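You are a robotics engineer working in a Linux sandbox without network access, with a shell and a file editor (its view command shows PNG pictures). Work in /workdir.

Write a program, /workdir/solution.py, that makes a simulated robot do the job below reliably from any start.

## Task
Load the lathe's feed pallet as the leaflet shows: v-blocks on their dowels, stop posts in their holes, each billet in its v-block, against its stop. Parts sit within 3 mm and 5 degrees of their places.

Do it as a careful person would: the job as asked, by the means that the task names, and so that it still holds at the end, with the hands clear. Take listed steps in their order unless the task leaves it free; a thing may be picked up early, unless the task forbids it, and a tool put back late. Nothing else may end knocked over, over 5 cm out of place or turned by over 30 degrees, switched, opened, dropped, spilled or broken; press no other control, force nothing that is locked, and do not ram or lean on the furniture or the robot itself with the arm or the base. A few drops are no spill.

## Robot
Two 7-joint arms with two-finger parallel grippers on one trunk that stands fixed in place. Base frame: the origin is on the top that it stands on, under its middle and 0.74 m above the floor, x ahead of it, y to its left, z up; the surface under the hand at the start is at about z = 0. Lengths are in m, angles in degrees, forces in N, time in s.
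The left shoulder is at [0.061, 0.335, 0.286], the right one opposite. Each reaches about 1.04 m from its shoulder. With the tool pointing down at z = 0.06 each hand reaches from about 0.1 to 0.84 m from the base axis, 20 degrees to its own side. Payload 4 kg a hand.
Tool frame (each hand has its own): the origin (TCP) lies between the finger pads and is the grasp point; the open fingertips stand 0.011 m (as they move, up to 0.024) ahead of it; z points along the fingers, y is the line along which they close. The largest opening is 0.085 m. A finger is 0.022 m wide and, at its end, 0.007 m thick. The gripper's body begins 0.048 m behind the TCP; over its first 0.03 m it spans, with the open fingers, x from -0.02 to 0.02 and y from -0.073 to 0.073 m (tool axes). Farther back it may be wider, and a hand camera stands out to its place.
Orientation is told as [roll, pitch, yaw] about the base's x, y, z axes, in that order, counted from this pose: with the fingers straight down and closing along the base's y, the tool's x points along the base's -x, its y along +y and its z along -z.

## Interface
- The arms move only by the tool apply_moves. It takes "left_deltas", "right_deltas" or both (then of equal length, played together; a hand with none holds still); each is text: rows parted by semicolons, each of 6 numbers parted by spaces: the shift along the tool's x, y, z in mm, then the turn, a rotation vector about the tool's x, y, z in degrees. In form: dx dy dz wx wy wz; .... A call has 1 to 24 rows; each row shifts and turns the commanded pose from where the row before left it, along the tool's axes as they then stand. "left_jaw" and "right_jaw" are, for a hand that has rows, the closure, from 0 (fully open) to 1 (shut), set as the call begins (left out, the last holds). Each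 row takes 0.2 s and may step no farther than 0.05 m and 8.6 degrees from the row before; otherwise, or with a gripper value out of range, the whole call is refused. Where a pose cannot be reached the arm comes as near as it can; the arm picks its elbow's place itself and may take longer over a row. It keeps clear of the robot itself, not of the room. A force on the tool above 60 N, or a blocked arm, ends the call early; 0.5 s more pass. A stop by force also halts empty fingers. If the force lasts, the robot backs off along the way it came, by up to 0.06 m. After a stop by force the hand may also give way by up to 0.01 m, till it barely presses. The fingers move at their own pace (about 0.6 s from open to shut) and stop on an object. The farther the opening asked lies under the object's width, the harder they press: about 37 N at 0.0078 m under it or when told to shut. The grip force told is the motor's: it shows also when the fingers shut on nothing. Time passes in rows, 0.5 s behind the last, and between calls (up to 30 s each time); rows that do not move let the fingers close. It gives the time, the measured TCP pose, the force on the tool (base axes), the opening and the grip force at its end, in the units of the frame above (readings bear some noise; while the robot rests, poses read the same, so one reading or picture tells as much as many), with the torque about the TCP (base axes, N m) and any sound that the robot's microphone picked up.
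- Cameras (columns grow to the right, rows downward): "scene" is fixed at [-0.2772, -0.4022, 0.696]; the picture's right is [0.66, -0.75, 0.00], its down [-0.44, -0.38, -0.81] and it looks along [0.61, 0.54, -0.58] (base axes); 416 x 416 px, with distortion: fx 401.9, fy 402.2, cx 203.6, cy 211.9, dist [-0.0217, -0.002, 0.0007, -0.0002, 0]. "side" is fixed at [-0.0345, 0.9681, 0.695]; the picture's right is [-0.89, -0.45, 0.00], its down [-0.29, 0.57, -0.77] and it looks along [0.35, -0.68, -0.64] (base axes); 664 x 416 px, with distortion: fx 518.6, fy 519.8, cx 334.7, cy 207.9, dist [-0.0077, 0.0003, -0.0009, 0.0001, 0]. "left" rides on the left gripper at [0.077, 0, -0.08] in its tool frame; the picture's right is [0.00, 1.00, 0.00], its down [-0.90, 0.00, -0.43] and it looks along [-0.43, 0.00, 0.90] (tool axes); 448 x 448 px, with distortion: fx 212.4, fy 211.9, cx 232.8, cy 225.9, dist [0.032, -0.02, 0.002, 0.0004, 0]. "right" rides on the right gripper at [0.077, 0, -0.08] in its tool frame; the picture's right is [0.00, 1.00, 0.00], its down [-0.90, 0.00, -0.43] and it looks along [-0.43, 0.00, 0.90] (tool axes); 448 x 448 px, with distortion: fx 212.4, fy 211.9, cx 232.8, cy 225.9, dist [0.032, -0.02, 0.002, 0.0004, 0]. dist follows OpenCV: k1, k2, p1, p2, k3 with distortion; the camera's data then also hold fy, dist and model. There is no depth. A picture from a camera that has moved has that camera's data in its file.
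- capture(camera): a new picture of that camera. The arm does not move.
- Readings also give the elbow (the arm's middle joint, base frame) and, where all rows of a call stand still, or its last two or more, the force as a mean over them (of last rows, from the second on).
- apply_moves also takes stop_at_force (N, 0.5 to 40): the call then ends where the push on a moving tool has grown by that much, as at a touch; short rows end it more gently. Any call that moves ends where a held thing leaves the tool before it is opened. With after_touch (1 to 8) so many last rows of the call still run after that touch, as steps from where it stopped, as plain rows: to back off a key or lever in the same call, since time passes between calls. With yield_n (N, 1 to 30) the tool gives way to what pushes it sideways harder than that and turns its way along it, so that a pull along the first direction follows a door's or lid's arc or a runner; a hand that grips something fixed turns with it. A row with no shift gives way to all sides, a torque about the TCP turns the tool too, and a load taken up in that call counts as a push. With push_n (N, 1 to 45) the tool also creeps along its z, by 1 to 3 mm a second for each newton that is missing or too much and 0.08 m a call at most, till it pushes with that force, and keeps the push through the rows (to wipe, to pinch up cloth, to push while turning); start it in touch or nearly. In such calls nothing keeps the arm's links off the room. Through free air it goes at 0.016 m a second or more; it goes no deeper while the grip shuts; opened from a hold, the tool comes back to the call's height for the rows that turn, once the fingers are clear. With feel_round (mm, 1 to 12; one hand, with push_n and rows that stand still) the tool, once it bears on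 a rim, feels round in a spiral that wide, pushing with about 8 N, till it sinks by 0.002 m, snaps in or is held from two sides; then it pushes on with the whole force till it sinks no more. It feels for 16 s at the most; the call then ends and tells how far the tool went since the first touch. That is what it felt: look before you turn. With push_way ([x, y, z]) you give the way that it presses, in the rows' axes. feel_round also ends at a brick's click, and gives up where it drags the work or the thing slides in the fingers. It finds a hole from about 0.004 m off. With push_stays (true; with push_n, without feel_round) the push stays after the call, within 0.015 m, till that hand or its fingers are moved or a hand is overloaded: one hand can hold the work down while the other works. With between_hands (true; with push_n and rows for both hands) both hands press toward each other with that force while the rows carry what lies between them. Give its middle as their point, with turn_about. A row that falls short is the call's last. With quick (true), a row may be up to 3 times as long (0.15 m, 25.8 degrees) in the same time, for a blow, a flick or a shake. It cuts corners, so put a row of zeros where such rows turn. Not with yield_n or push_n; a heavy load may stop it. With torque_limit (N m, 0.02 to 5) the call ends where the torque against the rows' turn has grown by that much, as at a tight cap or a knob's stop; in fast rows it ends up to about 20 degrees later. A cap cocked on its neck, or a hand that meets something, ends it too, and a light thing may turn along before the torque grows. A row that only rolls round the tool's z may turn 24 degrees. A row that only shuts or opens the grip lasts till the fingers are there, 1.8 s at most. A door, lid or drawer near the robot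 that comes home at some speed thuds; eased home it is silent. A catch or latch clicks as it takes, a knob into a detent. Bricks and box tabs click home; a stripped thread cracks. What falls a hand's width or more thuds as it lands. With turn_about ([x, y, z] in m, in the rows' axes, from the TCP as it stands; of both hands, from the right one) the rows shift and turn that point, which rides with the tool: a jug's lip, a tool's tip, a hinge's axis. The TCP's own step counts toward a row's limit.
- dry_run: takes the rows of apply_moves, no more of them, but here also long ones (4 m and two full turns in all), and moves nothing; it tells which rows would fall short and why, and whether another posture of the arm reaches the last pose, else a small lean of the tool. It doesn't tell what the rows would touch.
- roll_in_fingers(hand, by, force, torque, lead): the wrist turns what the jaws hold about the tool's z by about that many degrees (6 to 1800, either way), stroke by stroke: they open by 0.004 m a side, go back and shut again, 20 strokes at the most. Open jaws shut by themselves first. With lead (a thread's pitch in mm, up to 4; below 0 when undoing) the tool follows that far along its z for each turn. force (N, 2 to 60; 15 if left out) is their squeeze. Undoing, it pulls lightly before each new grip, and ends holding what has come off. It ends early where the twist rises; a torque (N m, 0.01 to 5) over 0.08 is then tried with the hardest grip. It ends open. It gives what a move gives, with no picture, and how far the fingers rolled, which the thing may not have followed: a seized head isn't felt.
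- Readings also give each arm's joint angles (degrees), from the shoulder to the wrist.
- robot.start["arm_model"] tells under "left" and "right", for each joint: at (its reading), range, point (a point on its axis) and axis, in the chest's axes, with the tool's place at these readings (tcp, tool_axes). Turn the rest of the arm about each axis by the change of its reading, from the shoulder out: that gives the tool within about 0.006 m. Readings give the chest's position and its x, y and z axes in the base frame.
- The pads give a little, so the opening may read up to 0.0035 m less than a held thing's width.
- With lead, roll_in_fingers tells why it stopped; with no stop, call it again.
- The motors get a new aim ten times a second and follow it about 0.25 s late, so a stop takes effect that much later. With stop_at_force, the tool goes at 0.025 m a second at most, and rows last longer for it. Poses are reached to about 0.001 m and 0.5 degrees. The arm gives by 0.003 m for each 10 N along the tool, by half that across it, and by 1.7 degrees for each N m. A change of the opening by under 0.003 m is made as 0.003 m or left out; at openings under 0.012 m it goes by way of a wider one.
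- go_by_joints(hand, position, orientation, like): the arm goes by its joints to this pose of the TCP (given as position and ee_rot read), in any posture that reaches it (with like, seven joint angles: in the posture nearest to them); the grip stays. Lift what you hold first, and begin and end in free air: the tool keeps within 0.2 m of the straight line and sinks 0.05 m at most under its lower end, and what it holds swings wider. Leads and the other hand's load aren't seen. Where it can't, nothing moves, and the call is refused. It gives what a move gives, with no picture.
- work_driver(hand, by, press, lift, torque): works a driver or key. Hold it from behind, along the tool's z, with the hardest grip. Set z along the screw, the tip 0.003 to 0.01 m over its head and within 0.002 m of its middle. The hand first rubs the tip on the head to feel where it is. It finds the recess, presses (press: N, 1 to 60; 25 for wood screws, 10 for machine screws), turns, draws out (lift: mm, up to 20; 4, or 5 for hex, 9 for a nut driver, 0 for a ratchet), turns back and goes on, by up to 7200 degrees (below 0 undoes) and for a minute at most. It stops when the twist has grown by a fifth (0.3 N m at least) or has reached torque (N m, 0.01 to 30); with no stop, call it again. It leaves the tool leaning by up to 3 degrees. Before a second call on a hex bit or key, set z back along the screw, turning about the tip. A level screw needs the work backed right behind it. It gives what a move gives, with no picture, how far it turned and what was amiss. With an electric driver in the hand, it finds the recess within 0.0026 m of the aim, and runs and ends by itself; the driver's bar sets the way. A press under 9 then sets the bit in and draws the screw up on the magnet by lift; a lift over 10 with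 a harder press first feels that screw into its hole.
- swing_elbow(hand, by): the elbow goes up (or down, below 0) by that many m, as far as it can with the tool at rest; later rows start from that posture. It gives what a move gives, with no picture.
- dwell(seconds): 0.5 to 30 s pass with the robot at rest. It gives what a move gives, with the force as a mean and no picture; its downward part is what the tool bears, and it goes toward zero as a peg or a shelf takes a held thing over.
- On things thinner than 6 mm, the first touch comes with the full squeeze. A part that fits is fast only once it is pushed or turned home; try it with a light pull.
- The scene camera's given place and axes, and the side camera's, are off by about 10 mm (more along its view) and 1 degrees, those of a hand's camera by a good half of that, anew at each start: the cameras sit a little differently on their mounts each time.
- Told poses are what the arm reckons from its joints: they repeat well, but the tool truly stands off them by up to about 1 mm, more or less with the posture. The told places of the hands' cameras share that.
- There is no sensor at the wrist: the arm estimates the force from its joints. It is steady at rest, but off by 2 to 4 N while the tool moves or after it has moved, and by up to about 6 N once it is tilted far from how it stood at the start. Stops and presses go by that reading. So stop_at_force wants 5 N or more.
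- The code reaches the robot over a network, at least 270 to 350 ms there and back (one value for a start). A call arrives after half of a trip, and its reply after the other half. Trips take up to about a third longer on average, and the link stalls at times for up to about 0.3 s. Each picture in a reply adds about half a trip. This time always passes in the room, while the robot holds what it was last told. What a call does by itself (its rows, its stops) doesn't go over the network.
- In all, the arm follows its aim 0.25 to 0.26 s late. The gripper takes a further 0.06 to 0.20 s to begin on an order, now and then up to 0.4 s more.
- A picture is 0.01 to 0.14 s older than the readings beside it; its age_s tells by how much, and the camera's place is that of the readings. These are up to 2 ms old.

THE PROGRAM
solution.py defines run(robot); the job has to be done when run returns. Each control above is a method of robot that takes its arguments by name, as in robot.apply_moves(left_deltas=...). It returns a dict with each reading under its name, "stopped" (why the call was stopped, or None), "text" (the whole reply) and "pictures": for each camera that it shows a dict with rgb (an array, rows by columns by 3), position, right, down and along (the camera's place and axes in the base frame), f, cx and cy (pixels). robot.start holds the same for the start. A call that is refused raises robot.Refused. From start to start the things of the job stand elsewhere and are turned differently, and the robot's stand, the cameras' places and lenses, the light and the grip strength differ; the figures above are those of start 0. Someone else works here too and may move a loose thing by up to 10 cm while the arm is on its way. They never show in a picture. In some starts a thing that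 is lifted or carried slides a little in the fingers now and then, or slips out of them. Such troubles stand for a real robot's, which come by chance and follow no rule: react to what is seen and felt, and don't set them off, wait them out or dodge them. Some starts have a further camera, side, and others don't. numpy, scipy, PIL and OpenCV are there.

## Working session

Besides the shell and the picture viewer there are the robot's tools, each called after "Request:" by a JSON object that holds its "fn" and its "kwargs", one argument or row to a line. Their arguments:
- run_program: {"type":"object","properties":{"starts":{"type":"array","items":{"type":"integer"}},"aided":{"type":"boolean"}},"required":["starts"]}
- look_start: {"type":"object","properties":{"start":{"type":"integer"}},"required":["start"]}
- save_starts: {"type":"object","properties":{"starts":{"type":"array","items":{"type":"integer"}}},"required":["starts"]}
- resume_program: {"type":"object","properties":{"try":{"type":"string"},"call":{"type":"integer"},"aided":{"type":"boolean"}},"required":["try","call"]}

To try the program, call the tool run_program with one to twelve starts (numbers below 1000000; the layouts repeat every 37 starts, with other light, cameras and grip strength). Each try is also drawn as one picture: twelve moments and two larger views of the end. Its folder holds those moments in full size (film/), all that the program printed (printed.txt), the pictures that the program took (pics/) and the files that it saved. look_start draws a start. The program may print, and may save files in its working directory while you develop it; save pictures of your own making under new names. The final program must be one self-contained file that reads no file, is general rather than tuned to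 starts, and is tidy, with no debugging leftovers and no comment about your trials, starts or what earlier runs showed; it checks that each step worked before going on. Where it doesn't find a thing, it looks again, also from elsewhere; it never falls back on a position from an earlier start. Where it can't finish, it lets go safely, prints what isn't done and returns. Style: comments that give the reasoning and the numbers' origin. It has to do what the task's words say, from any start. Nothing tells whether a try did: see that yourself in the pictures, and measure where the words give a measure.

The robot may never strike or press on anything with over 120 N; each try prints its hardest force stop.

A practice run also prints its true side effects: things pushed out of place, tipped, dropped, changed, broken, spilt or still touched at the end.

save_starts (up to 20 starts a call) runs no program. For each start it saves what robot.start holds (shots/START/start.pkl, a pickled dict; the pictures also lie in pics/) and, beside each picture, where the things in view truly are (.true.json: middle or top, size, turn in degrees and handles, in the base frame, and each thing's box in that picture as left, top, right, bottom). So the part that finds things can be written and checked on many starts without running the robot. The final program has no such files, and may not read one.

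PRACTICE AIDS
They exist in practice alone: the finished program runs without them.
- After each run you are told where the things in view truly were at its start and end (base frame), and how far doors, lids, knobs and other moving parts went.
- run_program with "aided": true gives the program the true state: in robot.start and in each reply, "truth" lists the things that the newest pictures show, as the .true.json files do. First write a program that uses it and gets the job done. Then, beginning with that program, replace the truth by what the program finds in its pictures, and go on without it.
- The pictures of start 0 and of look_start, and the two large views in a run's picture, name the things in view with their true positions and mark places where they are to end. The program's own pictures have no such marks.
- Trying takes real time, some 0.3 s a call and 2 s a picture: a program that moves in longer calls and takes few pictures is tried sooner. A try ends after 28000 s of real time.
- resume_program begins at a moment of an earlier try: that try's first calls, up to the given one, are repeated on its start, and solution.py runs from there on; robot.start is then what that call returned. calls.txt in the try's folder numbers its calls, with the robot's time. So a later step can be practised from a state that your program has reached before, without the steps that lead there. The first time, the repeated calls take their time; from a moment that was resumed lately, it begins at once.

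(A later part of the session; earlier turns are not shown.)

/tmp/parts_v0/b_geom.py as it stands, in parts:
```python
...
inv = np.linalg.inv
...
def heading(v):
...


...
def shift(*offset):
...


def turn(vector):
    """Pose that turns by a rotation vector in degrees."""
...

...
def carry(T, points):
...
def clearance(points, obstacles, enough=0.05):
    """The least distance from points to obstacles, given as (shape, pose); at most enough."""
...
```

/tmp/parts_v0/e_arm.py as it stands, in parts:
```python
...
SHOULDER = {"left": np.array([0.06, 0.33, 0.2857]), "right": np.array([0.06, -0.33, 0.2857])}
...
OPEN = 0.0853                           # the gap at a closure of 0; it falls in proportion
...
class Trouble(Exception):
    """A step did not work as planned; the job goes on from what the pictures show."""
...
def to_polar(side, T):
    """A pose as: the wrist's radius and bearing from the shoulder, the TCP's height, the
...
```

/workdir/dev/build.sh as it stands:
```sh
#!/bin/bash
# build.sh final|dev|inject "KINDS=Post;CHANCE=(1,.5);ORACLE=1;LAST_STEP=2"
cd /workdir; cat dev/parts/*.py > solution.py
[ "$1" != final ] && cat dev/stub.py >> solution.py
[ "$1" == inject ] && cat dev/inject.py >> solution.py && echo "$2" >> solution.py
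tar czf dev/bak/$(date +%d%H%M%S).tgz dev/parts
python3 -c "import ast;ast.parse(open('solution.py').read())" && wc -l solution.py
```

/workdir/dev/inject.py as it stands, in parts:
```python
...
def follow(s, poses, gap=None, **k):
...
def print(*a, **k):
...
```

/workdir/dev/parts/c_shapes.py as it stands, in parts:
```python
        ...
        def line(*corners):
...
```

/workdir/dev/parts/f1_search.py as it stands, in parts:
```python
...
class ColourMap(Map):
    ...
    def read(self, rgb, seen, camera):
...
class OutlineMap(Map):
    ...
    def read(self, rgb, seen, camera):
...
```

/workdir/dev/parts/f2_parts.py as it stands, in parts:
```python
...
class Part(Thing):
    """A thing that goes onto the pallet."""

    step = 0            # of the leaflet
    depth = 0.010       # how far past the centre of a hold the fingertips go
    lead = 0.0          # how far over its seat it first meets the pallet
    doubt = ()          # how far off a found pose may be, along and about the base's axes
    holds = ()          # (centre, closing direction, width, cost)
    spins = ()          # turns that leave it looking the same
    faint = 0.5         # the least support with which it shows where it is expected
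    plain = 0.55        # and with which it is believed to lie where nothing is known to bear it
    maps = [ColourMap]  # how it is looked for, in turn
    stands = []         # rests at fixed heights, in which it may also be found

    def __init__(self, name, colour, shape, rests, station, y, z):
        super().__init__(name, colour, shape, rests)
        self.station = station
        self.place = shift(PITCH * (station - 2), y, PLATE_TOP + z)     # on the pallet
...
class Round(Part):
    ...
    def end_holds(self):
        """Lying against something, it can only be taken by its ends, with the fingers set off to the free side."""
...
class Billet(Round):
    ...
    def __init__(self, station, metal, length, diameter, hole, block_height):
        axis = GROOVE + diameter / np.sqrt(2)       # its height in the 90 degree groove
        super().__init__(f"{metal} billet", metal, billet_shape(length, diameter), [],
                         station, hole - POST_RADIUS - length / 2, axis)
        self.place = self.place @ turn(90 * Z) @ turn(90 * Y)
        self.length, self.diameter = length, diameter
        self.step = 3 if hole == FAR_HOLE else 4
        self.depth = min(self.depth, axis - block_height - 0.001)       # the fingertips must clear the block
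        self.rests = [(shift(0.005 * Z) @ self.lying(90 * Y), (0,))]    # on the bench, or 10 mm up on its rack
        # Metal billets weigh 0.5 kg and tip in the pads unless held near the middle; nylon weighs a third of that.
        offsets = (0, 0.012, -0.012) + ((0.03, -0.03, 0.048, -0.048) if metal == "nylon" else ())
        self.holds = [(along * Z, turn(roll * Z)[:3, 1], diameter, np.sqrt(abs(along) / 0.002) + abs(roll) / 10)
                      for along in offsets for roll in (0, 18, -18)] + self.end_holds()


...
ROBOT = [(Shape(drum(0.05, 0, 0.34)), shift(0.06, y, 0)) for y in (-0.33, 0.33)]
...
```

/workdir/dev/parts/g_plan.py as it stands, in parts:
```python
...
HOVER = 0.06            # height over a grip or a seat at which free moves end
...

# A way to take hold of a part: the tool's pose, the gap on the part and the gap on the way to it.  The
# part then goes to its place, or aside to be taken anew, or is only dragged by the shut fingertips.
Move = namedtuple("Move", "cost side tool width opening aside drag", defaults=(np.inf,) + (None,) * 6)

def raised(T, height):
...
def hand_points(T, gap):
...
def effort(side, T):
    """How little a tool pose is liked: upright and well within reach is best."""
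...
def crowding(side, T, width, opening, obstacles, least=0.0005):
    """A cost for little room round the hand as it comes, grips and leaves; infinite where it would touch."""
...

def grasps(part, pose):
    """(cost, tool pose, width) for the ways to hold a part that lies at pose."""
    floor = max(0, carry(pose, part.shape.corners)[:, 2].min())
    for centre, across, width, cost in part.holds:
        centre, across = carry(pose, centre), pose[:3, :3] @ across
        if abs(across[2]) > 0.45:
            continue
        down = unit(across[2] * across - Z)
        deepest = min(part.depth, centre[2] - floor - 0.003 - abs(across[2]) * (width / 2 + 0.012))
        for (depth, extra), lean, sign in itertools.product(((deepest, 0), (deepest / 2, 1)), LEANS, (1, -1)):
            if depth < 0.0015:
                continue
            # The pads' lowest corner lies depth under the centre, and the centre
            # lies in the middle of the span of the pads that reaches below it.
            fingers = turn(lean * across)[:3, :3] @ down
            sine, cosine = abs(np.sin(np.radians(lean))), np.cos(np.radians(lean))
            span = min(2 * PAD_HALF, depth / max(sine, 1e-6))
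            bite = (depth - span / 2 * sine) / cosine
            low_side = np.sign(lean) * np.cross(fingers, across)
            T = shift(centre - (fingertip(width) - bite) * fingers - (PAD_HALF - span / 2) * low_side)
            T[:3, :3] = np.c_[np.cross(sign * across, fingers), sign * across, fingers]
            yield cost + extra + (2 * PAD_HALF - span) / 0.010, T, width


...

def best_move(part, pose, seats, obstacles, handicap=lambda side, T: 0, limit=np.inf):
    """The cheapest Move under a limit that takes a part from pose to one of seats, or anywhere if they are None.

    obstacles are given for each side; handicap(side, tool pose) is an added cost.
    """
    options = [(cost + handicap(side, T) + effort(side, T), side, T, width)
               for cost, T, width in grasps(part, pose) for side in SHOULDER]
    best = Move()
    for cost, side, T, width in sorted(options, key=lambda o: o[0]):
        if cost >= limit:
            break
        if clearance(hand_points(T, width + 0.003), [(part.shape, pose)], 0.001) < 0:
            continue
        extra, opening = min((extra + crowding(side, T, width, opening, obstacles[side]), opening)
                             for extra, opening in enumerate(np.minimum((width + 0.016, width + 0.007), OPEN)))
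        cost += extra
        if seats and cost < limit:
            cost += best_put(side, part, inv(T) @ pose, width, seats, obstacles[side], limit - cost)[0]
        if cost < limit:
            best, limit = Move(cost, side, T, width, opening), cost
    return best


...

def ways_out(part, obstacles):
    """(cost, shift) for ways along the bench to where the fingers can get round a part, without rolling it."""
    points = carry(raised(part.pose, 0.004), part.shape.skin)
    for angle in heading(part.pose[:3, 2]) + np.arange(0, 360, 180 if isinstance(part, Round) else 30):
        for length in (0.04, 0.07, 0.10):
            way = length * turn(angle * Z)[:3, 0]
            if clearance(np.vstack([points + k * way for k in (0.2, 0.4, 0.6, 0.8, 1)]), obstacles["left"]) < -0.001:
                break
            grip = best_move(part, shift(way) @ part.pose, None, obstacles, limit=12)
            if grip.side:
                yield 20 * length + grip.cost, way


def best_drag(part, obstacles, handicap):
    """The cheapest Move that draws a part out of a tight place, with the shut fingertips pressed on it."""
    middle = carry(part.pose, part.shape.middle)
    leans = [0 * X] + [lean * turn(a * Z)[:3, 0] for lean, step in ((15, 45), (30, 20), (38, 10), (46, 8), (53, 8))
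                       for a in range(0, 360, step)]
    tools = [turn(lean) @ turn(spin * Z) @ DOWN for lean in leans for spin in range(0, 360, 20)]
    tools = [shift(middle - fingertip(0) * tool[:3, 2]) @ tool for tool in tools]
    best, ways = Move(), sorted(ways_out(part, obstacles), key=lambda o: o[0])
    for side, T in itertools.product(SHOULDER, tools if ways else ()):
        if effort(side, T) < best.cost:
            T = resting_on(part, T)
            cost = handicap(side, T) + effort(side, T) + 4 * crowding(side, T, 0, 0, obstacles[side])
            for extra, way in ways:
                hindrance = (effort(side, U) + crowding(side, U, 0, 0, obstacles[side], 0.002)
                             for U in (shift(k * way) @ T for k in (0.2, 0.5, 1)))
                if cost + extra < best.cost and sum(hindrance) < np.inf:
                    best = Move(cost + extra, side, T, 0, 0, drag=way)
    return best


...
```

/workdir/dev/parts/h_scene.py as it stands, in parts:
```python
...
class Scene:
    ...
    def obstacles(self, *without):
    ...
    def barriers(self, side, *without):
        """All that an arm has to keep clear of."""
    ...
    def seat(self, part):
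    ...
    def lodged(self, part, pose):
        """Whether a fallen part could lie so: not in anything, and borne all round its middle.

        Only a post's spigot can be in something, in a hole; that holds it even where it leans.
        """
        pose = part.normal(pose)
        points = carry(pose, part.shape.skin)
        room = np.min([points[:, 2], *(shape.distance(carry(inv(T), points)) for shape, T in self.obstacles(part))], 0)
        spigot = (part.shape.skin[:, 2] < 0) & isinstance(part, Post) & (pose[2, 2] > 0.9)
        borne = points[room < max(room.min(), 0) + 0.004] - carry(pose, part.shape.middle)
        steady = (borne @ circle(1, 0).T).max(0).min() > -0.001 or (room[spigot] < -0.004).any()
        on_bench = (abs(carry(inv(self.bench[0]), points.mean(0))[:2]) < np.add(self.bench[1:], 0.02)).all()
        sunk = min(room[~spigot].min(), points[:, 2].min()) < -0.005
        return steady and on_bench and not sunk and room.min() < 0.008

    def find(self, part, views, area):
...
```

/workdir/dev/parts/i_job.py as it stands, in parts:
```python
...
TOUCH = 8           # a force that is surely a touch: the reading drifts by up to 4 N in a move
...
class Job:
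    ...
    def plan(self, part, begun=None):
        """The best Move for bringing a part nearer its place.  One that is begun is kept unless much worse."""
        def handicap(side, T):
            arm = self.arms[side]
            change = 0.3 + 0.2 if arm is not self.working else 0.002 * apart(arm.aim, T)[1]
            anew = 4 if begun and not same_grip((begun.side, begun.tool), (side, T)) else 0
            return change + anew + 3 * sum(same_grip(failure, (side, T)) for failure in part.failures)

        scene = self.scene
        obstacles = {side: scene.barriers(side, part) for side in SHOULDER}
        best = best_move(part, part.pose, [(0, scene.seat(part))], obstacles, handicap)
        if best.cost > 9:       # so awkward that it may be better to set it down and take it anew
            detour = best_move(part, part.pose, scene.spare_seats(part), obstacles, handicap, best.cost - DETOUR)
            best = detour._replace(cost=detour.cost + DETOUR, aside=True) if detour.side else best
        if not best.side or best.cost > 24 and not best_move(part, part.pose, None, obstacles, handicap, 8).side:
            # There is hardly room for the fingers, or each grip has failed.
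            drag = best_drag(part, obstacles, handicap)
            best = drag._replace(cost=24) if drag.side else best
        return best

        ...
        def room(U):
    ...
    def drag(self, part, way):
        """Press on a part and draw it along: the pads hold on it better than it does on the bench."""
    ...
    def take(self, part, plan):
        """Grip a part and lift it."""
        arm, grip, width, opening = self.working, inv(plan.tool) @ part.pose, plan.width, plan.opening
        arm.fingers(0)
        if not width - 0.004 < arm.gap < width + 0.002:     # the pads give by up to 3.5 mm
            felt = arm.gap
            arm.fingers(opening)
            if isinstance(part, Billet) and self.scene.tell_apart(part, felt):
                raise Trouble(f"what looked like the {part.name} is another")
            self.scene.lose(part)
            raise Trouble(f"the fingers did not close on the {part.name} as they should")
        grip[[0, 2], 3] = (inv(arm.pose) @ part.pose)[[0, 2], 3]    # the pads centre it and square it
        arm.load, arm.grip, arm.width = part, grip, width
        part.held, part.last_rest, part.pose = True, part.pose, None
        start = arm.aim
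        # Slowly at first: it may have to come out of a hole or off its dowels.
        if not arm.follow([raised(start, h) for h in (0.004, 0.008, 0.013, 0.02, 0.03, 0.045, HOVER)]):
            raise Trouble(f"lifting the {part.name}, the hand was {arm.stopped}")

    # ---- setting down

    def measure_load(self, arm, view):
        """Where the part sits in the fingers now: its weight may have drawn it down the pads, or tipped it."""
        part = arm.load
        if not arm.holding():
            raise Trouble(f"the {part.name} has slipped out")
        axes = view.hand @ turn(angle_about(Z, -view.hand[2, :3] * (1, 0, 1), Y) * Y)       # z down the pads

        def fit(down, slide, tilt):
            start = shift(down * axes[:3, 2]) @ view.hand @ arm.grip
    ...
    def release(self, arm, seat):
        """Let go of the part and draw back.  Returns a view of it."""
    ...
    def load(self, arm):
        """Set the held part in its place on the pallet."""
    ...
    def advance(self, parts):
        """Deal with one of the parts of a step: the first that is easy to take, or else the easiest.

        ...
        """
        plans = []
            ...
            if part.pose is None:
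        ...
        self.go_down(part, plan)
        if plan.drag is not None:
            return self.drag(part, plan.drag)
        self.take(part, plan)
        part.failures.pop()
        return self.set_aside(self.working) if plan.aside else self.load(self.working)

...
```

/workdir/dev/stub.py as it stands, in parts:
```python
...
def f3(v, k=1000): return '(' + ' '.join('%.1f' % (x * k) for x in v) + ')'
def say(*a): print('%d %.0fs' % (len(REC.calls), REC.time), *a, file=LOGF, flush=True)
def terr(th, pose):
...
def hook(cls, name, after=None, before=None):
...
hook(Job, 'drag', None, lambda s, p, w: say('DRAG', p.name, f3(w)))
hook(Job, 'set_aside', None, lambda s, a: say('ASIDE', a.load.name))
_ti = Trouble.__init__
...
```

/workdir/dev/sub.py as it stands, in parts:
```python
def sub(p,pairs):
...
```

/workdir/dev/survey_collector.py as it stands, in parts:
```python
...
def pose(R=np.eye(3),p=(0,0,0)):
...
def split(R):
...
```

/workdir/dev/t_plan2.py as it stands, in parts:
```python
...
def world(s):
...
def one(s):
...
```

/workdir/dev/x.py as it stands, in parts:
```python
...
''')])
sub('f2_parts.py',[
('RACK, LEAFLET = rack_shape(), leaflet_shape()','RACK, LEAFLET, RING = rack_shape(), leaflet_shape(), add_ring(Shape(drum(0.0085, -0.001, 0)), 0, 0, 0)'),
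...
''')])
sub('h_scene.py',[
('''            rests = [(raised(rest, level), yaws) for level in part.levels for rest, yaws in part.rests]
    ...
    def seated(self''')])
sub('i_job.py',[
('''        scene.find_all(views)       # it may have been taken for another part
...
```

View /workdir/dev/a.png

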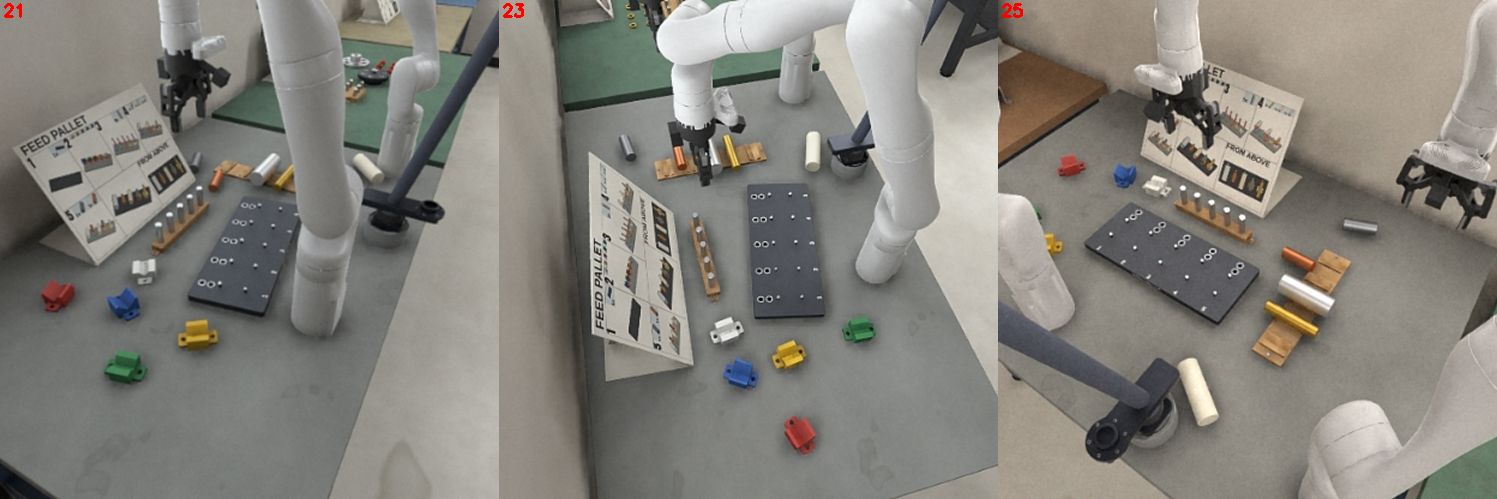

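```bash
cd /workdir && tar czf dev/bak/parts_044.tgz dev/parts && cat > /tmp/e.py <<'E'
exec(open('/workdir/dev/sub.py').read())
sub('f2_parts.py',[
("""    holds = ()          # (centre, closing direction, width, cost)
""","""    holds = ()          # (centre, closing direction, width, cost)
    tugs = ()           # holds by which it can only be drawn along the bench
"""),
("""        # Metal billets weigh 0.5 kg and tip in the pads unless held near the middle; nylon weighs a third of that.
        offsets = (0, 0.012, -0.012) + ((0.03, -0.03, 0.048, -0.048) if metal == "nylon" else ())
        self.holds = [(along * Z, turn(roll * Z)[:3, 1], diameter, np.sqrt(abs(along) / 0.002) + abs(roll) / 10)
                      for along in offsets for roll in (0, 18, -18)] + self.end_holds()
""","""        # A billet weighs up to 0.5 kg and swings in the pads unless it is lifted near its middle.
        self.holds = self.side_holds(0, 0) + self.side_holds(0.012, 2.5) + self.end_holds()
        self.tugs = self.side_holds(length / 2 - 0.012, 0)

    def side_holds(self, along, cost):
        return [(off * Z, turn(roll * Z)[:3, 1], self.diameter, cost + abs(roll) / 10)
                for off in sorted({-along, along}) for roll in (0, 18, -18)]
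""")])
sub('g_plan.py',[
("""# A way to take hold of a part: the tool's pose, the gap on the part and the gap on the way to it.  The
# part then goes to its place, or aside to be taken anew, or is only dragged by the shut fingertips.
""","""# A way to take hold of a part: the tool's pose, the gap on the part and the gap on the way to it.  The
# part then goes to its place, or aside to be taken anew, or is only dragged along the bench.
"""),
("""def grasps(part, pose):
    \"\"\"(cost, tool pose, width) for the ways to hold a part that lies at pose.\"\"\"
    floor = max(0, carry(pose, part.shape.corners)[:, 2].min())
    for centre, across, width, cost in part.holds:
""","""def grasps(part, pose, holds):
    \"\"\"(cost, tool pose, width) for the ways to hold a part that lies at pose.\"\"\"
    floor = max(0, carry(pose, part.shape.corners)[:, 2].min())
    for centre, across, width, cost in holds:
"""),
("""def best_move(part, pose, seats, obstacles, handicap=lambda side, T: 0, limit=np.inf):
""","""def best_move(part, pose, seats, obstacles, handicap=lambda side, T: 0, limit=np.inf, holds=None):
"""),
("""               for cost, T, width in grasps(part, pose) for side in SHOULDER]
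""","""               for cost, T, width in grasps(part, pose, holds or part.holds) for side in SHOULDER]
"""),
("""def ways_out(part, obstacles):
    \"\"\"(cost, shift) for ways along the bench to where the fingers can get round a part, without rolling it.\"\"\"
    points = carry(raised(part.pose, 0.004), part.shape.skin)
    for angle in heading(part.pose[:3, 2]) + np.arange(0, 360, 180 if isinstance(part, Round) else 30):
        for length in (0.04, 0.07, 0.10):
            way = length * turn(angle * Z)[:3, 0]
            if clearance(np.vstack([points + k * way for k in (0.2, 0.4, 0.6, 0.8, 1)]), obstacles["left"]) < -0.001:
                break
            grip = best_move(part, shift(way) @ part.pose, None, obstacles, limit=12)
            if grip.side:
                yield 20 * length + grip.cost, way


def best_drag(part, obstacles, handicap):
""","""def within(area, point, margin):
    return (abs(carry(inv(area[0]), point)[:2]) < np.subtract(area[1:], margin)).all()


def ways_out(part, step, seats, bench, obstacles, limit):
    \"\"\"(cost, shift) for ways along the bench, step degrees apart, to where a part has a move under a limit.\"\"\"
    points, ways = carry(raised(part.pose, 0.004), part.shape.skin), []
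    for angle in heading(part.pose[:3, 2]) + np.arange(0, 360, step):
        for length in (0.04, 0.07, 0.10):
            way = length * turn(angle * Z)[:3, 0]
            if clearance(np.vstack([points + k * way for k in (0.2, 0.4, 0.6, 0.8, 1)]), obstacles["left"]) < -0.001:
                break
            if within(bench, points.mean(0) + way, part.shape.radius + 0.02):
                onward = best_move(part, shift(way) @ part.pose, seats, obstacles, limit=limit)
                ways += [(20 * length + onward.cost, way)] if onward.side else []
    return sorted(ways, key=lambda o: o[0])


def passable(side, T, width, way, obstacles):
    \"\"\"Whether the hand can go along a way, keeping its turn.\"\"\"
    return all(effort(side, U) + crowding(side, U, width, width, obstacles, 0.002) < np.inf
               for U in (shift(k * way) @ T for k in (0.2, 0.5, 1)))


def best_tug(part, seat, bench, obstacles, handicap, limit):
    \"\"\"The cheapest Move that draws a billet into the open, gripped near one end; its cost includes the next one.\"\"\"
    grip = best_move(part, part.pose, None, obstacles, handicap, limit, part.tugs)
    for extra, way in ways_out(part, 45, [(0, seat)], bench, obstacles, limit - grip.cost) if grip.side else ():
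        if passable(grip.side, grip.tool, grip.width, way, obstacles[grip.side]):
            return grip._replace(cost=grip.cost + extra, drag=way)
    return Move()


def best_drag(part, bench, obstacles, handicap):
"""),
("""    best, ways = Move(), sorted(ways_out(part, obstacles), key=lambda o: o[0])
""","""    step = 180 if isinstance(part, Round) else 30       # drawn crosswise, a round part would roll
    best, ways = Move(), ways_out(part, step, None, bench, obstacles, 12)
"""),
("""                hindrance = (effort(side, U) + crowding(side, U, 0, 0, obstacles[side], 0.002)
                             for U in (shift(k * way) @ T for k in (0.2, 0.5, 1)))
                if cost + extra < best.cost and sum(hindrance) < np.inf:
""","""                if cost + extra < best.cost and passable(side, T, 0, way, obstacles[side]):
""")])
sub('h_scene.py',[
("""        on_bench = (abs(carry(inv(self.bench[0]), points.mean(0))[:2]) < np.add(self.bench[1:], 0.02)).all()
        sunk = min(room[~spigot].min(), points[:, 2].min()) < -0.005
        return steady and on_bench and not sunk and room.min() < 0.008
""","""        sunk = min(room[~spigot].min(), points[:, 2].min()) < -0.005
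        return steady and within(self.bench, points.mean(0), -0.02) and not sunk and room.min() < 0.008
""")])
sub('i_job.py',[
("""        if best.cost > 9:       # so awkward""","""        if best.cost > 6 and part.tugs and carry(part.pose, part.shape.middle)[2] < part.diameter / 2 + 0.005:
            # A billet on the bench, whose middle may be hemmed in.
            tug = best_tug(part, scene.seat(part), scene.bench, obstacles, handicap, min(best.cost, 24))
            if tug.cost < best.cost:
                return tug
        if best.cost > 9:       # so awkward"""),
("""best_drag(part, obstacles, handicap)""","""best_drag(part, scene.bench, obstacles, handicap)"""),
("""        \"\"\"Grip a part and lift it.\"\"\"
""","""        \"\"\"Grip a part.\"\"\"
"""),
("""        part.held, part.last_rest, part.pose = True, part.pose, None
        start = arm.aim
        # Slowly at first: it may have to come out of a hole or off its dowels.
        if not arm.follow([raised(start, h) for h in (0.004, 0.008, 0.013, 0.02, 0.03, 0.045, HOVER)]):
            raise Trouble(f"lifting the {part.name}, the hand was {arm.stopped}")
""","""        part.held, part.last_rest, part.pose = True, part.pose, None

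    def tug(self, arm, way):
        \"\"\"Draw the held part along the bench, only just eased off it, and let go wherever that ends.\"\"\"
        start = arm.aim
        for goal in (raised(start, 0.002), shift(way) @ raised(start, 0.002), shift(way) @ start):
            if not arm.line(goal, 0.005, stop_at_force=2 * TOUCH):      # its friction adds to the reading's drift
                break
        self.release(arm, arm.pose @ arm.grip)

    def lift(self, arm):
        \"\"\"Slowly at first: the part may have to come out of a hole or off its dowels.\"\"\"
        start = arm.aim
        if not arm.follow([raised(start, h) for h in (0.004, 0.008, 0.013, 0.02, 0.03, 0.045, HOVER)]):
            raise Trouble(f"lifting the {arm.load.name}, the hand was {arm.stopped}")
"""),
("""        if plan.drag is not None:
            return self.drag(part, plan.drag)
        self.take(part, plan)
        part.failures.pop()
""","""        if not plan.width:
            return self.drag(part, plan.drag)
        self.take(part, plan)
        if plan.drag is not None:
            return self.tug(self.working, plan.drag)
        self.lift(self.working)
        part.failures.pop()
""")])
E
python3 /tmp/e.py && python3 dev/t_plan2.py 21 23 25 13 1 10; cat dev/inject.py
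```

```text
21 alum r2.0@0/0° | bras r1.5@-1/7° | nylo l10.4@48/29° DRAG[70. -1.] w40 | copp r1.2@0/0° | stee r1.1@0/0° 26s
23 alum l1.7@0/7° | nylo l2.8@48/7° DRAG[ 38. -14.] w40 | bras r1.5@-1/7° | copp r1.2@0/0° | stee r1.2@0/0° 17s
25 alum l1.4@0/7° | bras r1.5@-1/7° | nylo r3.5@-49/24° DRAG[68. 15.] w40 | copp r1.2@0/0° | stee r1.2@0/0° 29s
13 alum r0.8@0/0° | nylo l3.0@0/15° | bras l5.2@2/24° | copp r1.1@0/0° | stee r1.1@0/0° 4s
1 alum r0.9@0/7° | bras l1.6@0/0° | nylo l3.2@0/19° | copp r1.3@0/0° | stee r1.1@0/0° 4s
10 alum r1.0@0/7° | bras l1.6@0/0° | nylo l3.4@0/19° | copp r1.1@0/0° | stee r1.1@0/0° 4s


# ---- PRACTICE HARNESS: lets go of parts on purpose, to exercise the recovery (aided runs only)
RNG = np.random.default_rng(); DROPS = {}; DUE = [None]; STATE['hunts'] = []

_take = Job.take
def take(s, part, plan):
    n = DROPS.get(part.name, 0); DUE[0] = None
    if n < len(CHANCE[type(part)]) and RNG.random() < CHANCE[type(part)][n]:
        DUE[0] = int(RNG.choice([5, 6, 6])) if RNG.random() < .45 else int(RNG.integers(8, 18))
    return _take(s, part, plan)
Job.take = take
_follow = Arm.follow
def follow(s, poses, gap=None, **k):
    if not s.load or DUE[0] is None or k: return _follow(s, poses, gap, **k)
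    if len(poses) <= DUE[0] and len(poses) >= 3:
        DUE[0] -= len(poses); return _follow(s, poses, gap)
    n = min(DUE[0], len(poses) - 1); DUE[0] = None; part = s.load
    if n: _follow(s, poses[:n], gap)
    _follow(s, poses[n:n + 2] + [poses[n:n + 2][-1]], min(OPEN, s.width + 0.005)); _follow(s, [s.aim] * 3, 0)
    DROPS[part.name] = DROPS.get(part.name, 0) + 1; part.tries = 0
    say('LETGO', part.name, f3(s.pose[:3, 3])); s.stopped = 'let go: the held thing left the tool'; s.aim = s.pose
    return False
Arm.follow = follow
def true_pose(job, part, views, first):
    S = job.scene; key = 'stop post' if isinstance(part, Post) else part.name
    known = [carry(p.pose, p.shape.middle) for p in S.parts if p is not part and p.pose is not None and type(p) is type(part)]
    ts = [t for c in REC.calls[first:] for t in c[2].get('truth') or [] if t['name'] == key and all(norm(k - t['centre']) > .008 for k in known)]
    if not ts: return None, None, 0
    t = ts[-1]; best = (None, -1)
    for yaw in range(0, 360, 20) if t['tilt'] > 3 or isinstance(part, Block) else (0,):
        for R in [turn(yaw * Z) @ turn((90 - t['tilt'] if isinstance(part, Billet) and 0 else t['tilt']) * Y)] if isinstance(part, Post) else [turn(yaw * Z) @ turn(twist(r)[3:]) for r, _ in part.rests]:
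            T = shift(np.array(t['centre']) - carry(R, part.shape.middle)) @ R
            near = best_views(views, part.shape, T, (), 3, 0)
            best = max(best, _fp(near, part.shape, T, (.0007, .0007, .0007, 2, 2, 8) if isinstance(part, Post) else (.0007, .0007, .0007, 9, 9, 8), S.sights(part)), key=lambda f: f[1])
    return t, part.normal(best[0]), best[1]
_look = Arm.look; VIEWS = []
def look(s): VIEWS.append(_look(s)); return VIEWS[-1]
Arm.look = look
_hunt = Job.hunt
def hunt(s, part):
    first, v0 = len(REC.calls), len(VIEWS); seen, rest = part.last_seen, part.last_rest; snap(s, 'hunt0', part); shot = STATE['snaps'][-1]
    try:
        if ORACLE and seen is not None:
            part.fallen = True
            for spin in np.array([290, 180, 70]) + 15 * (part.tries % 3 - 1): s.look_at(seen * (1, 1, 0), 0.16, spin)
        else: _hunt(s, part)
    except Trouble:
        part.tries = TRIES; raise
    finally:
        t, T, sup = true_pose(s, part, VIEWS[v0:], first)
        STATE['hunts'].append(dict(shot, first=first, last=len(REC.calls), truth=t, pose=T, sup=sup, seen=seen, rest=rest, found=part.pose))
        say('TRUTH', part.name, t and (t['centre'], t['tilt'], t['yaw']), 'sup %.2f' % sup, 'found', None if part.pose is None or T is None else '%.1fmm %.0fdeg' % (part.offset(T)[0] * 1e3, part.offset(T)[1]))
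    if ORACLE and seen is not None:
        if T is None: return _hunt(s, part)
        part.pose = T
Job.hunt = hunt
class Done(Exception): pass
_work = Job.work
def work(s):
    with suppress(Done): _work(s)
Job.work = work
_advance = Job.advance
def advance(s, parts):
    if parts[0].step > LAST_STEP: raise Done()
    return _advance(s, parts)
Job.advance = advance
def print(*a, **k):
    if k.get('file') or not str(a[0]).startswith('Trouble'): __import__('builtins').print(*a, **k)

FROM = None; _begin = Job.begin
def begin(s):
    if not FROM: return _begin(s)
    G = {}; exec(open('/workdir/dev/rec.py').read(), G); R = G['Run'](FROM[0]); sn = [x for x in G['snaps'](R) if x['call'] >= FROM[1]][0]; S = s.scene
    S.pallet.pose, S.rack.pose = sn['pallet'], sn['rack']; S.furnish(sn['leaflets'])
    for p, q in zip(S.parts, sn['parts']): p.pose, p.done, p.held, p.failures = q
    for h, a in s.arms.items(): a.camera.mount, a.camera.bench = R.M[h].mount, R.M[h].bench
    STATE['mounts'] += [R.M['right'].mount, R.M['left'].mount]; say('mount 0.9'); say('mount 0.9')
    s.working = s.arms[sn['side']]; S.parts[sn['part']].last_seen = [h for h in pickle.load(open(R.d + '/state.pkl', 'rb'))['hunts'] if h['first'] >= FROM[1]][0]['seen']
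Job.begin = begin
```

```bash
cd /workdir && cat > dev/t_a.py <<'E'
exec(open('/workdir/dev/t_plan2.py').read().split("if __name__")[0])
for s in (21,23,25):
    J=world(s); S=J.scene; p=S.parts[11]; obs={h:S.barriers(h,p) for h in SHOULDER}
    O=[]
    for c,T,w in grasps(p,p.pose,p.tugs):
        for h in SHOULDER:
            e=effort(h,T)
            if e<12:
                cr=min(x+crowding(h,T,w,o,obs[h]) for x,o in enumerate((w+.016,w+.007)))
                if cr<np.inf: O.append((round(c+e+cr,1),h,round(c,1),round(e,1),round(cr,1),T[:3,3].round(3).tolist(),to_polar(h,T).round(1).tolist(),round(clearance(hand_points(T,OPEN),ROBOT),3)))
    for o in sorted(O)[:7]: print(s,*o)
E
python3 dev/t_a.py
```

```text
21 6.7 left 0.2 1.5 5.0 [0.082, -0.235, 0.035] [0.5, -100.6, 0.0, 24.5, -17.4, 54.6] 0.001
21 6.7 left 0.2 1.5 5.0 [0.082, -0.235, 0.035] [0.5, -100.6, 0.0, 24.5, -17.4, 234.6] 0.001
21 6.8 left 0.0 1.0 5.8 [0.083, -0.236, 0.035] [0.5, -97.7, 0.0, 18.8, -14.9, 51.7] 0.0
21 7.4 left 1.8 0.6 5.0 [0.16, -0.308, 0.036] [0.6, -71.8, 0.0, -19.6, -0.5, 204.6] 0.001
21 7.7 left 1.8 0.9 5.0 [0.162, -0.309, 0.037] [0.7, -70.4, 0.0, -22.7, 7.6, 201.8] 0.008
21 8.3 left 1.8 0.5 6.0 [0.158, -0.306, 0.035] [0.6, -73.7, 0.0, -15.9, -8.4, 207.7] -0.007
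21 8.4 left 2.8 0.6 5.0 [0.161, -0.307, 0.039] [0.6, -71.7, 0.0, -19.6, -0.4, 204.5] 0.002
23 0.1 left 0.0 0.1 0.0 [0.071, -0.109, 0.034] [0.5, -90.5, 0.0, 2.7, 7.5, 160.5] 0.017
23 0.4 left 0.0 0.4 0.0 [0.07, -0.111, 0.035] [0.5, -92.1, 0.0, 4.9, 15.2, 162.1] 0.024
23 1.1 left 1.0 0.1 0.0 [0.071, -0.11, 0.039] [0.5, -90.5, 0.0, 2.7, 7.5, 160.5] 0.017
23 1.6 left 0.0 1.6 0.0 [0.071, -0.109, 0.034] [0.5, -90.5, 0.0, 2.7, 7.5, 340.5] 0.017
23 1.8 left 1.4 0.4 0.0 [0.07, -0.111, 0.04] [0.5, -92.1, 0.0, 4.9, 15.2, 162.1] 0.023
23 2.2 left 0.0 2.2 0.0 [0.07, -0.111, 0.035] [0.5, -92.1, 0.0, 4.9, 15.2, 342.1] 0.024
23 2.3 left 1.8 0.5 0.0 [0.076, -0.109, 0.035] [0.5, -77.3, 0.0, -15.2, 9.7, 147.3] 0.021
25 0.9 right 0.0 0.9 0.0 [0.117, 0.003, 0.035] [0.5, 74.0, 0.0, 7.0, 22.9, 163.0] 0.014
25 1.6 right 0.2 1.4 0.0 [0.117, 0.004, 0.035] [0.5, 73.0, 0.0, 8.3, 28.8, 164.0] 0.016
25 2.6 right 0.5 2.1 0.0 [0.117, 0.004, 0.035] [0.5, 72.2, 0.0, 9.4, 34.7, 164.8] 0.016
25 2.7 left 1.8 0.9 0.0 [0.12, -0.001, 0.037] [0.4, -59.3, 0.0, -22.3, 8.5, 118.9] 0.018
25 2.7 left 1.8 0.9 0.0 [0.12, -0.001, 0.037] [0.4, -59.3, 0.0, -22.3, 8.5, 298.9] 0.018
25 2.7 right 1.8 0.9 0.0 [0.12, -0.001, 0.037] [0.4, 62.3, 0.0, 18.9, 14.6, 177.3] 0.018
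25 3.4 left 2.8 0.6 0.0 [0.12, -0.004, 0.039] [0.4, -65.0, 0.0, -16.4, 10.9, 123.3] 0.013
```

```bash
cd /workdir && python3 - <<'E'
s=open('dev/inject.py').read()
s=s.replace("    if n < len(CHANCE[type(part)]) and","    if plan.drag is None and n < len(CHANCE[type(part)]) and")
open('dev/inject.py','w').write(s)
s=open('dev/stub.py').read()
s=s.replace("hook(Job, 'set_aside', None,","hook(Job, 'tug', lambda s, r, st, a, w: say('TUGGED', st.name, terr(st, st.pose)), lambda s, a, w: (say('TUG', a.load.name, f3(w)), a.load)[1])\nhook(Job, 'set_aside', None,")
open('dev/stub.py','w').write(s)
E
dev/build.sh inject "CHANCE={Block:(),Post:(),Billet:(.6,)};ORACLE=0;LAST_STEP=4"
```

```text
2223 solution.py
```

Request:
{"fn": "run_program", "kwargs": {
  "starts": [1094,576,613,650,578,615,652,689,580,617,654,691],
  "aided": true
}}

```text
start 1094: the simulator could not run this start; take another

start 576: the simulator could not run this start; take another

start 613: the simulator could not run this start; take another

start 650: the simulator could not run this start; take another

start 578: the simulator could not run this start; take another

start 615: the simulator could not run this start; take another

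start 652: the simulator could not run this start; take another

start 689: the simulator could not run this start; take another

start 580: the simulator could not run this start; take another

start 617: the simulator could not run this start; take another

start 654: the simulator could not run this start; take another

start 691: the simulator could not run this start; take another
```

```bash
cd /workdir && cp solution.py dev/bak/inject_046.py && cp dev/bak/final_044.py solution.py; ls runs | tail -15; for d in runs/046_*; do echo $d $(ls $d | tr '\n' ' ') $(ls $d/pics 2>/dev/null | wc -l); tail -2 $d/log.txt 2>/dev/null | cut -c1-200; done; df -h /workdir /tmp | cat; du -sh runs; free -g; ps aux --sort=-%cpu | head -8 | cut -c1-200; uptime
```

```text
044_start1094
044_start1095
045_start1094
046_start1094
046_start576
046_start578
046_start580
046_start613
046_start615
046_start617
046_start650
046_start652
046_start654
046_start689
046_start691
runs/046_start1094 log.txt pics printed.txt solution.py 204
358 755s SEATED brass billet 2.4mm 0.4deg
358 755s plan nylon billet 10.19 left [0.48, -97.72, 0.04, 18.78, -14.95, 51.48] (0.04, np.float64(0.056), None, array([0.05055812, 0.04841359, 0.        ]))
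runs/046_start576 log.txt pics printed.txt solution.py 208
386 798s plan steel billet 0.99 right [0.6, 29.56, 0.04, -7.89, 1.32, 260.52] (0.032, np.float64(0.048), None, None)
388 804s search steel billet 0.46 (600.0 -75.5 20.7) up(-1.0 -0.0 0.1) err(-2.0 1.5 4.7) tilt 0
runs/046_start578 log.txt pics printed.txt solution.py 238
429 850s TRUTH steel billet ([0.602, -0.207, 0.016], 2, 100.0) sup 0.06 found 0.4mm 83deg
429 850s plan steel billet 1.37 right [0.56, 12.82, 0.03, -0.0, -0.0, 266.59] (0.032, np.float64(0.048), None, None)
runs/046_start580 log.txt pics printed.txt solution.py 208
378 793s SEATED brass billet 1.0mm 0.7deg
378 793s plan nylon billet 3.44 right [0.46, 74.22, 0.04, 6.76, 23.03, 163.65] (0.04, np.float64(0.056), None, array([0.03722906, 0.05927898, 0.        ]))
runs/046_start613 log.txt pics printed.txt solution.py 210
390 824s SEATED nylon billet 0.5mm 0.3deg
390 824s plan copper billet 1.48 right [0.54, 36.11, 0.03, 0.0, 0.0, 70.76] (0.028, np.float64(0.044), None, None)
runs/046_start615 log.txt pics printed.txt solution.py 224
392 773s TRUTH copper billet ([0.296, -0.008, 0.014], 143, -153.0) sup 0.75 found 0.6mm 0deg
392 773s plan copper billet 3.32 left [0.41, -71.56, 0.03, 15.85, 2.16, 97.75] (0.028, np.float64(0.044), None, array([ 0.03786332, -0.0128984 ,  0.        ]))
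runs/046_start617 log.txt pics printed.txt solution.py 208
368 775s refit nylon billet 0.91 moved(3.3 1.2 -0.9)0.2deg err(0.2 0.7 -0.9) tilt 4
368 775s plan nylon billet 3.32 right [0.46, 74.02, 0.03, 7.05, 22.94, 162.91] (0.04, np.float64(0.056), None, array([0.0381952 , 0.05866112, 0.        ]))
runs/046_start650 log.txt pics printed.txt solution.py 192
354 820s SEATED brass billet 1.3mm 0.6deg
354 820s plan nylon billet 9.78 left [0.47, -97.16, 0.04, 18.17, -15.68, 49.22] (0.04, np.float64(0.056), None, array([0.05197541, 0.04688877, 0.        ]))
runs/046_start652 log.txt pics printed.txt solution.py 212
377 769s SEATED brass billet 1.1mm 0.5deg
377 769s plan copper billet 1.21 right [0.45, 26.23, 0.04, 0.0, 0.0, 64.38] (0.028, np.float64(0.044), None, None)
runs/046_start654 log.txt pics printed.txt solution.py 214
388 759s refit copper billet 0.74 moved(-0.9 0.7 0.3)0.7deg err(-0.6 0.8 -0.2) tilt 43
388 759s plan copper billet 5.68 right [0.62, 41.45, 0.03, 11.57, 13.79, 50.0] (0.028, np.float64(0.044), None, None)
runs/046_start689 log.txt pics printed.txt solution.py 212
378 756s TROUBLE no clear way for the right hand
378 756s plan brass billet 13.58 right [0.28, -95.47, 0.03, -18.17, 41.2, 229.7] (0.025, np.float64(0.041), None, None)
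runs/046_start691 log.txt pics printed.txt solution.py 216
380 756s refit copper billet 0.74 moved(-0.3 0.8 -1.2)0.7deg err(-0.5 0.5 -1.8) tilt 162
380 756s plan copper billet 1.04 right [0.49, 39.48, 0.03, 0.0, 0.0, 41.23] (0.028, np.float64(0.044), None, None)
Filesystem      Size  Used Avail Use% Mounted on
/dev/vda        252G  9.6G   72G  12% /
/dev/vda        252G  9.6G   72G  12% /
7.9G	runs
               total        used        free      shared  buff/cache   available
Mem:               3           0           3           0           0           3
Swap:              0           0           0
USER       PID %CPU %MEM    VSZ   RSS TTY      STAT START   TIME COMMAND
root        51  1.5  0.0      0     0 ?        S    Dec24  19:35 [kswapd0]
root         1  0.5  0.3  67908 14968 ?        S<Ll Dec24   6:51 /process_api --firecracker-init --addr 0.0.0.0:2024 --max-ws-buffer-size 32768 --block-local-connections --log-vsock-port 5002 --contro
root     16574  0.2  0.0      0     0 ?        I    07:40   0:12 [kworker/0:2-cgroup_pidlist_destroy]
root     16630  0.1  0.0      0     0 ?        I    09:09   0:00 [kdamond.0]
root       353  0.1  0.0      0     0 ?        I<   Dec24   1:36 [kworker/1:1H-kblockd]
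root     16066  0.1  0.0      0     0 ?        I    07:17   0:08 [kworker/1:2-cgroup_pidlist_destroy]
 09:10:16 up 20:44,  0 users,  load average: 10.97, 19.98, 22.23
```

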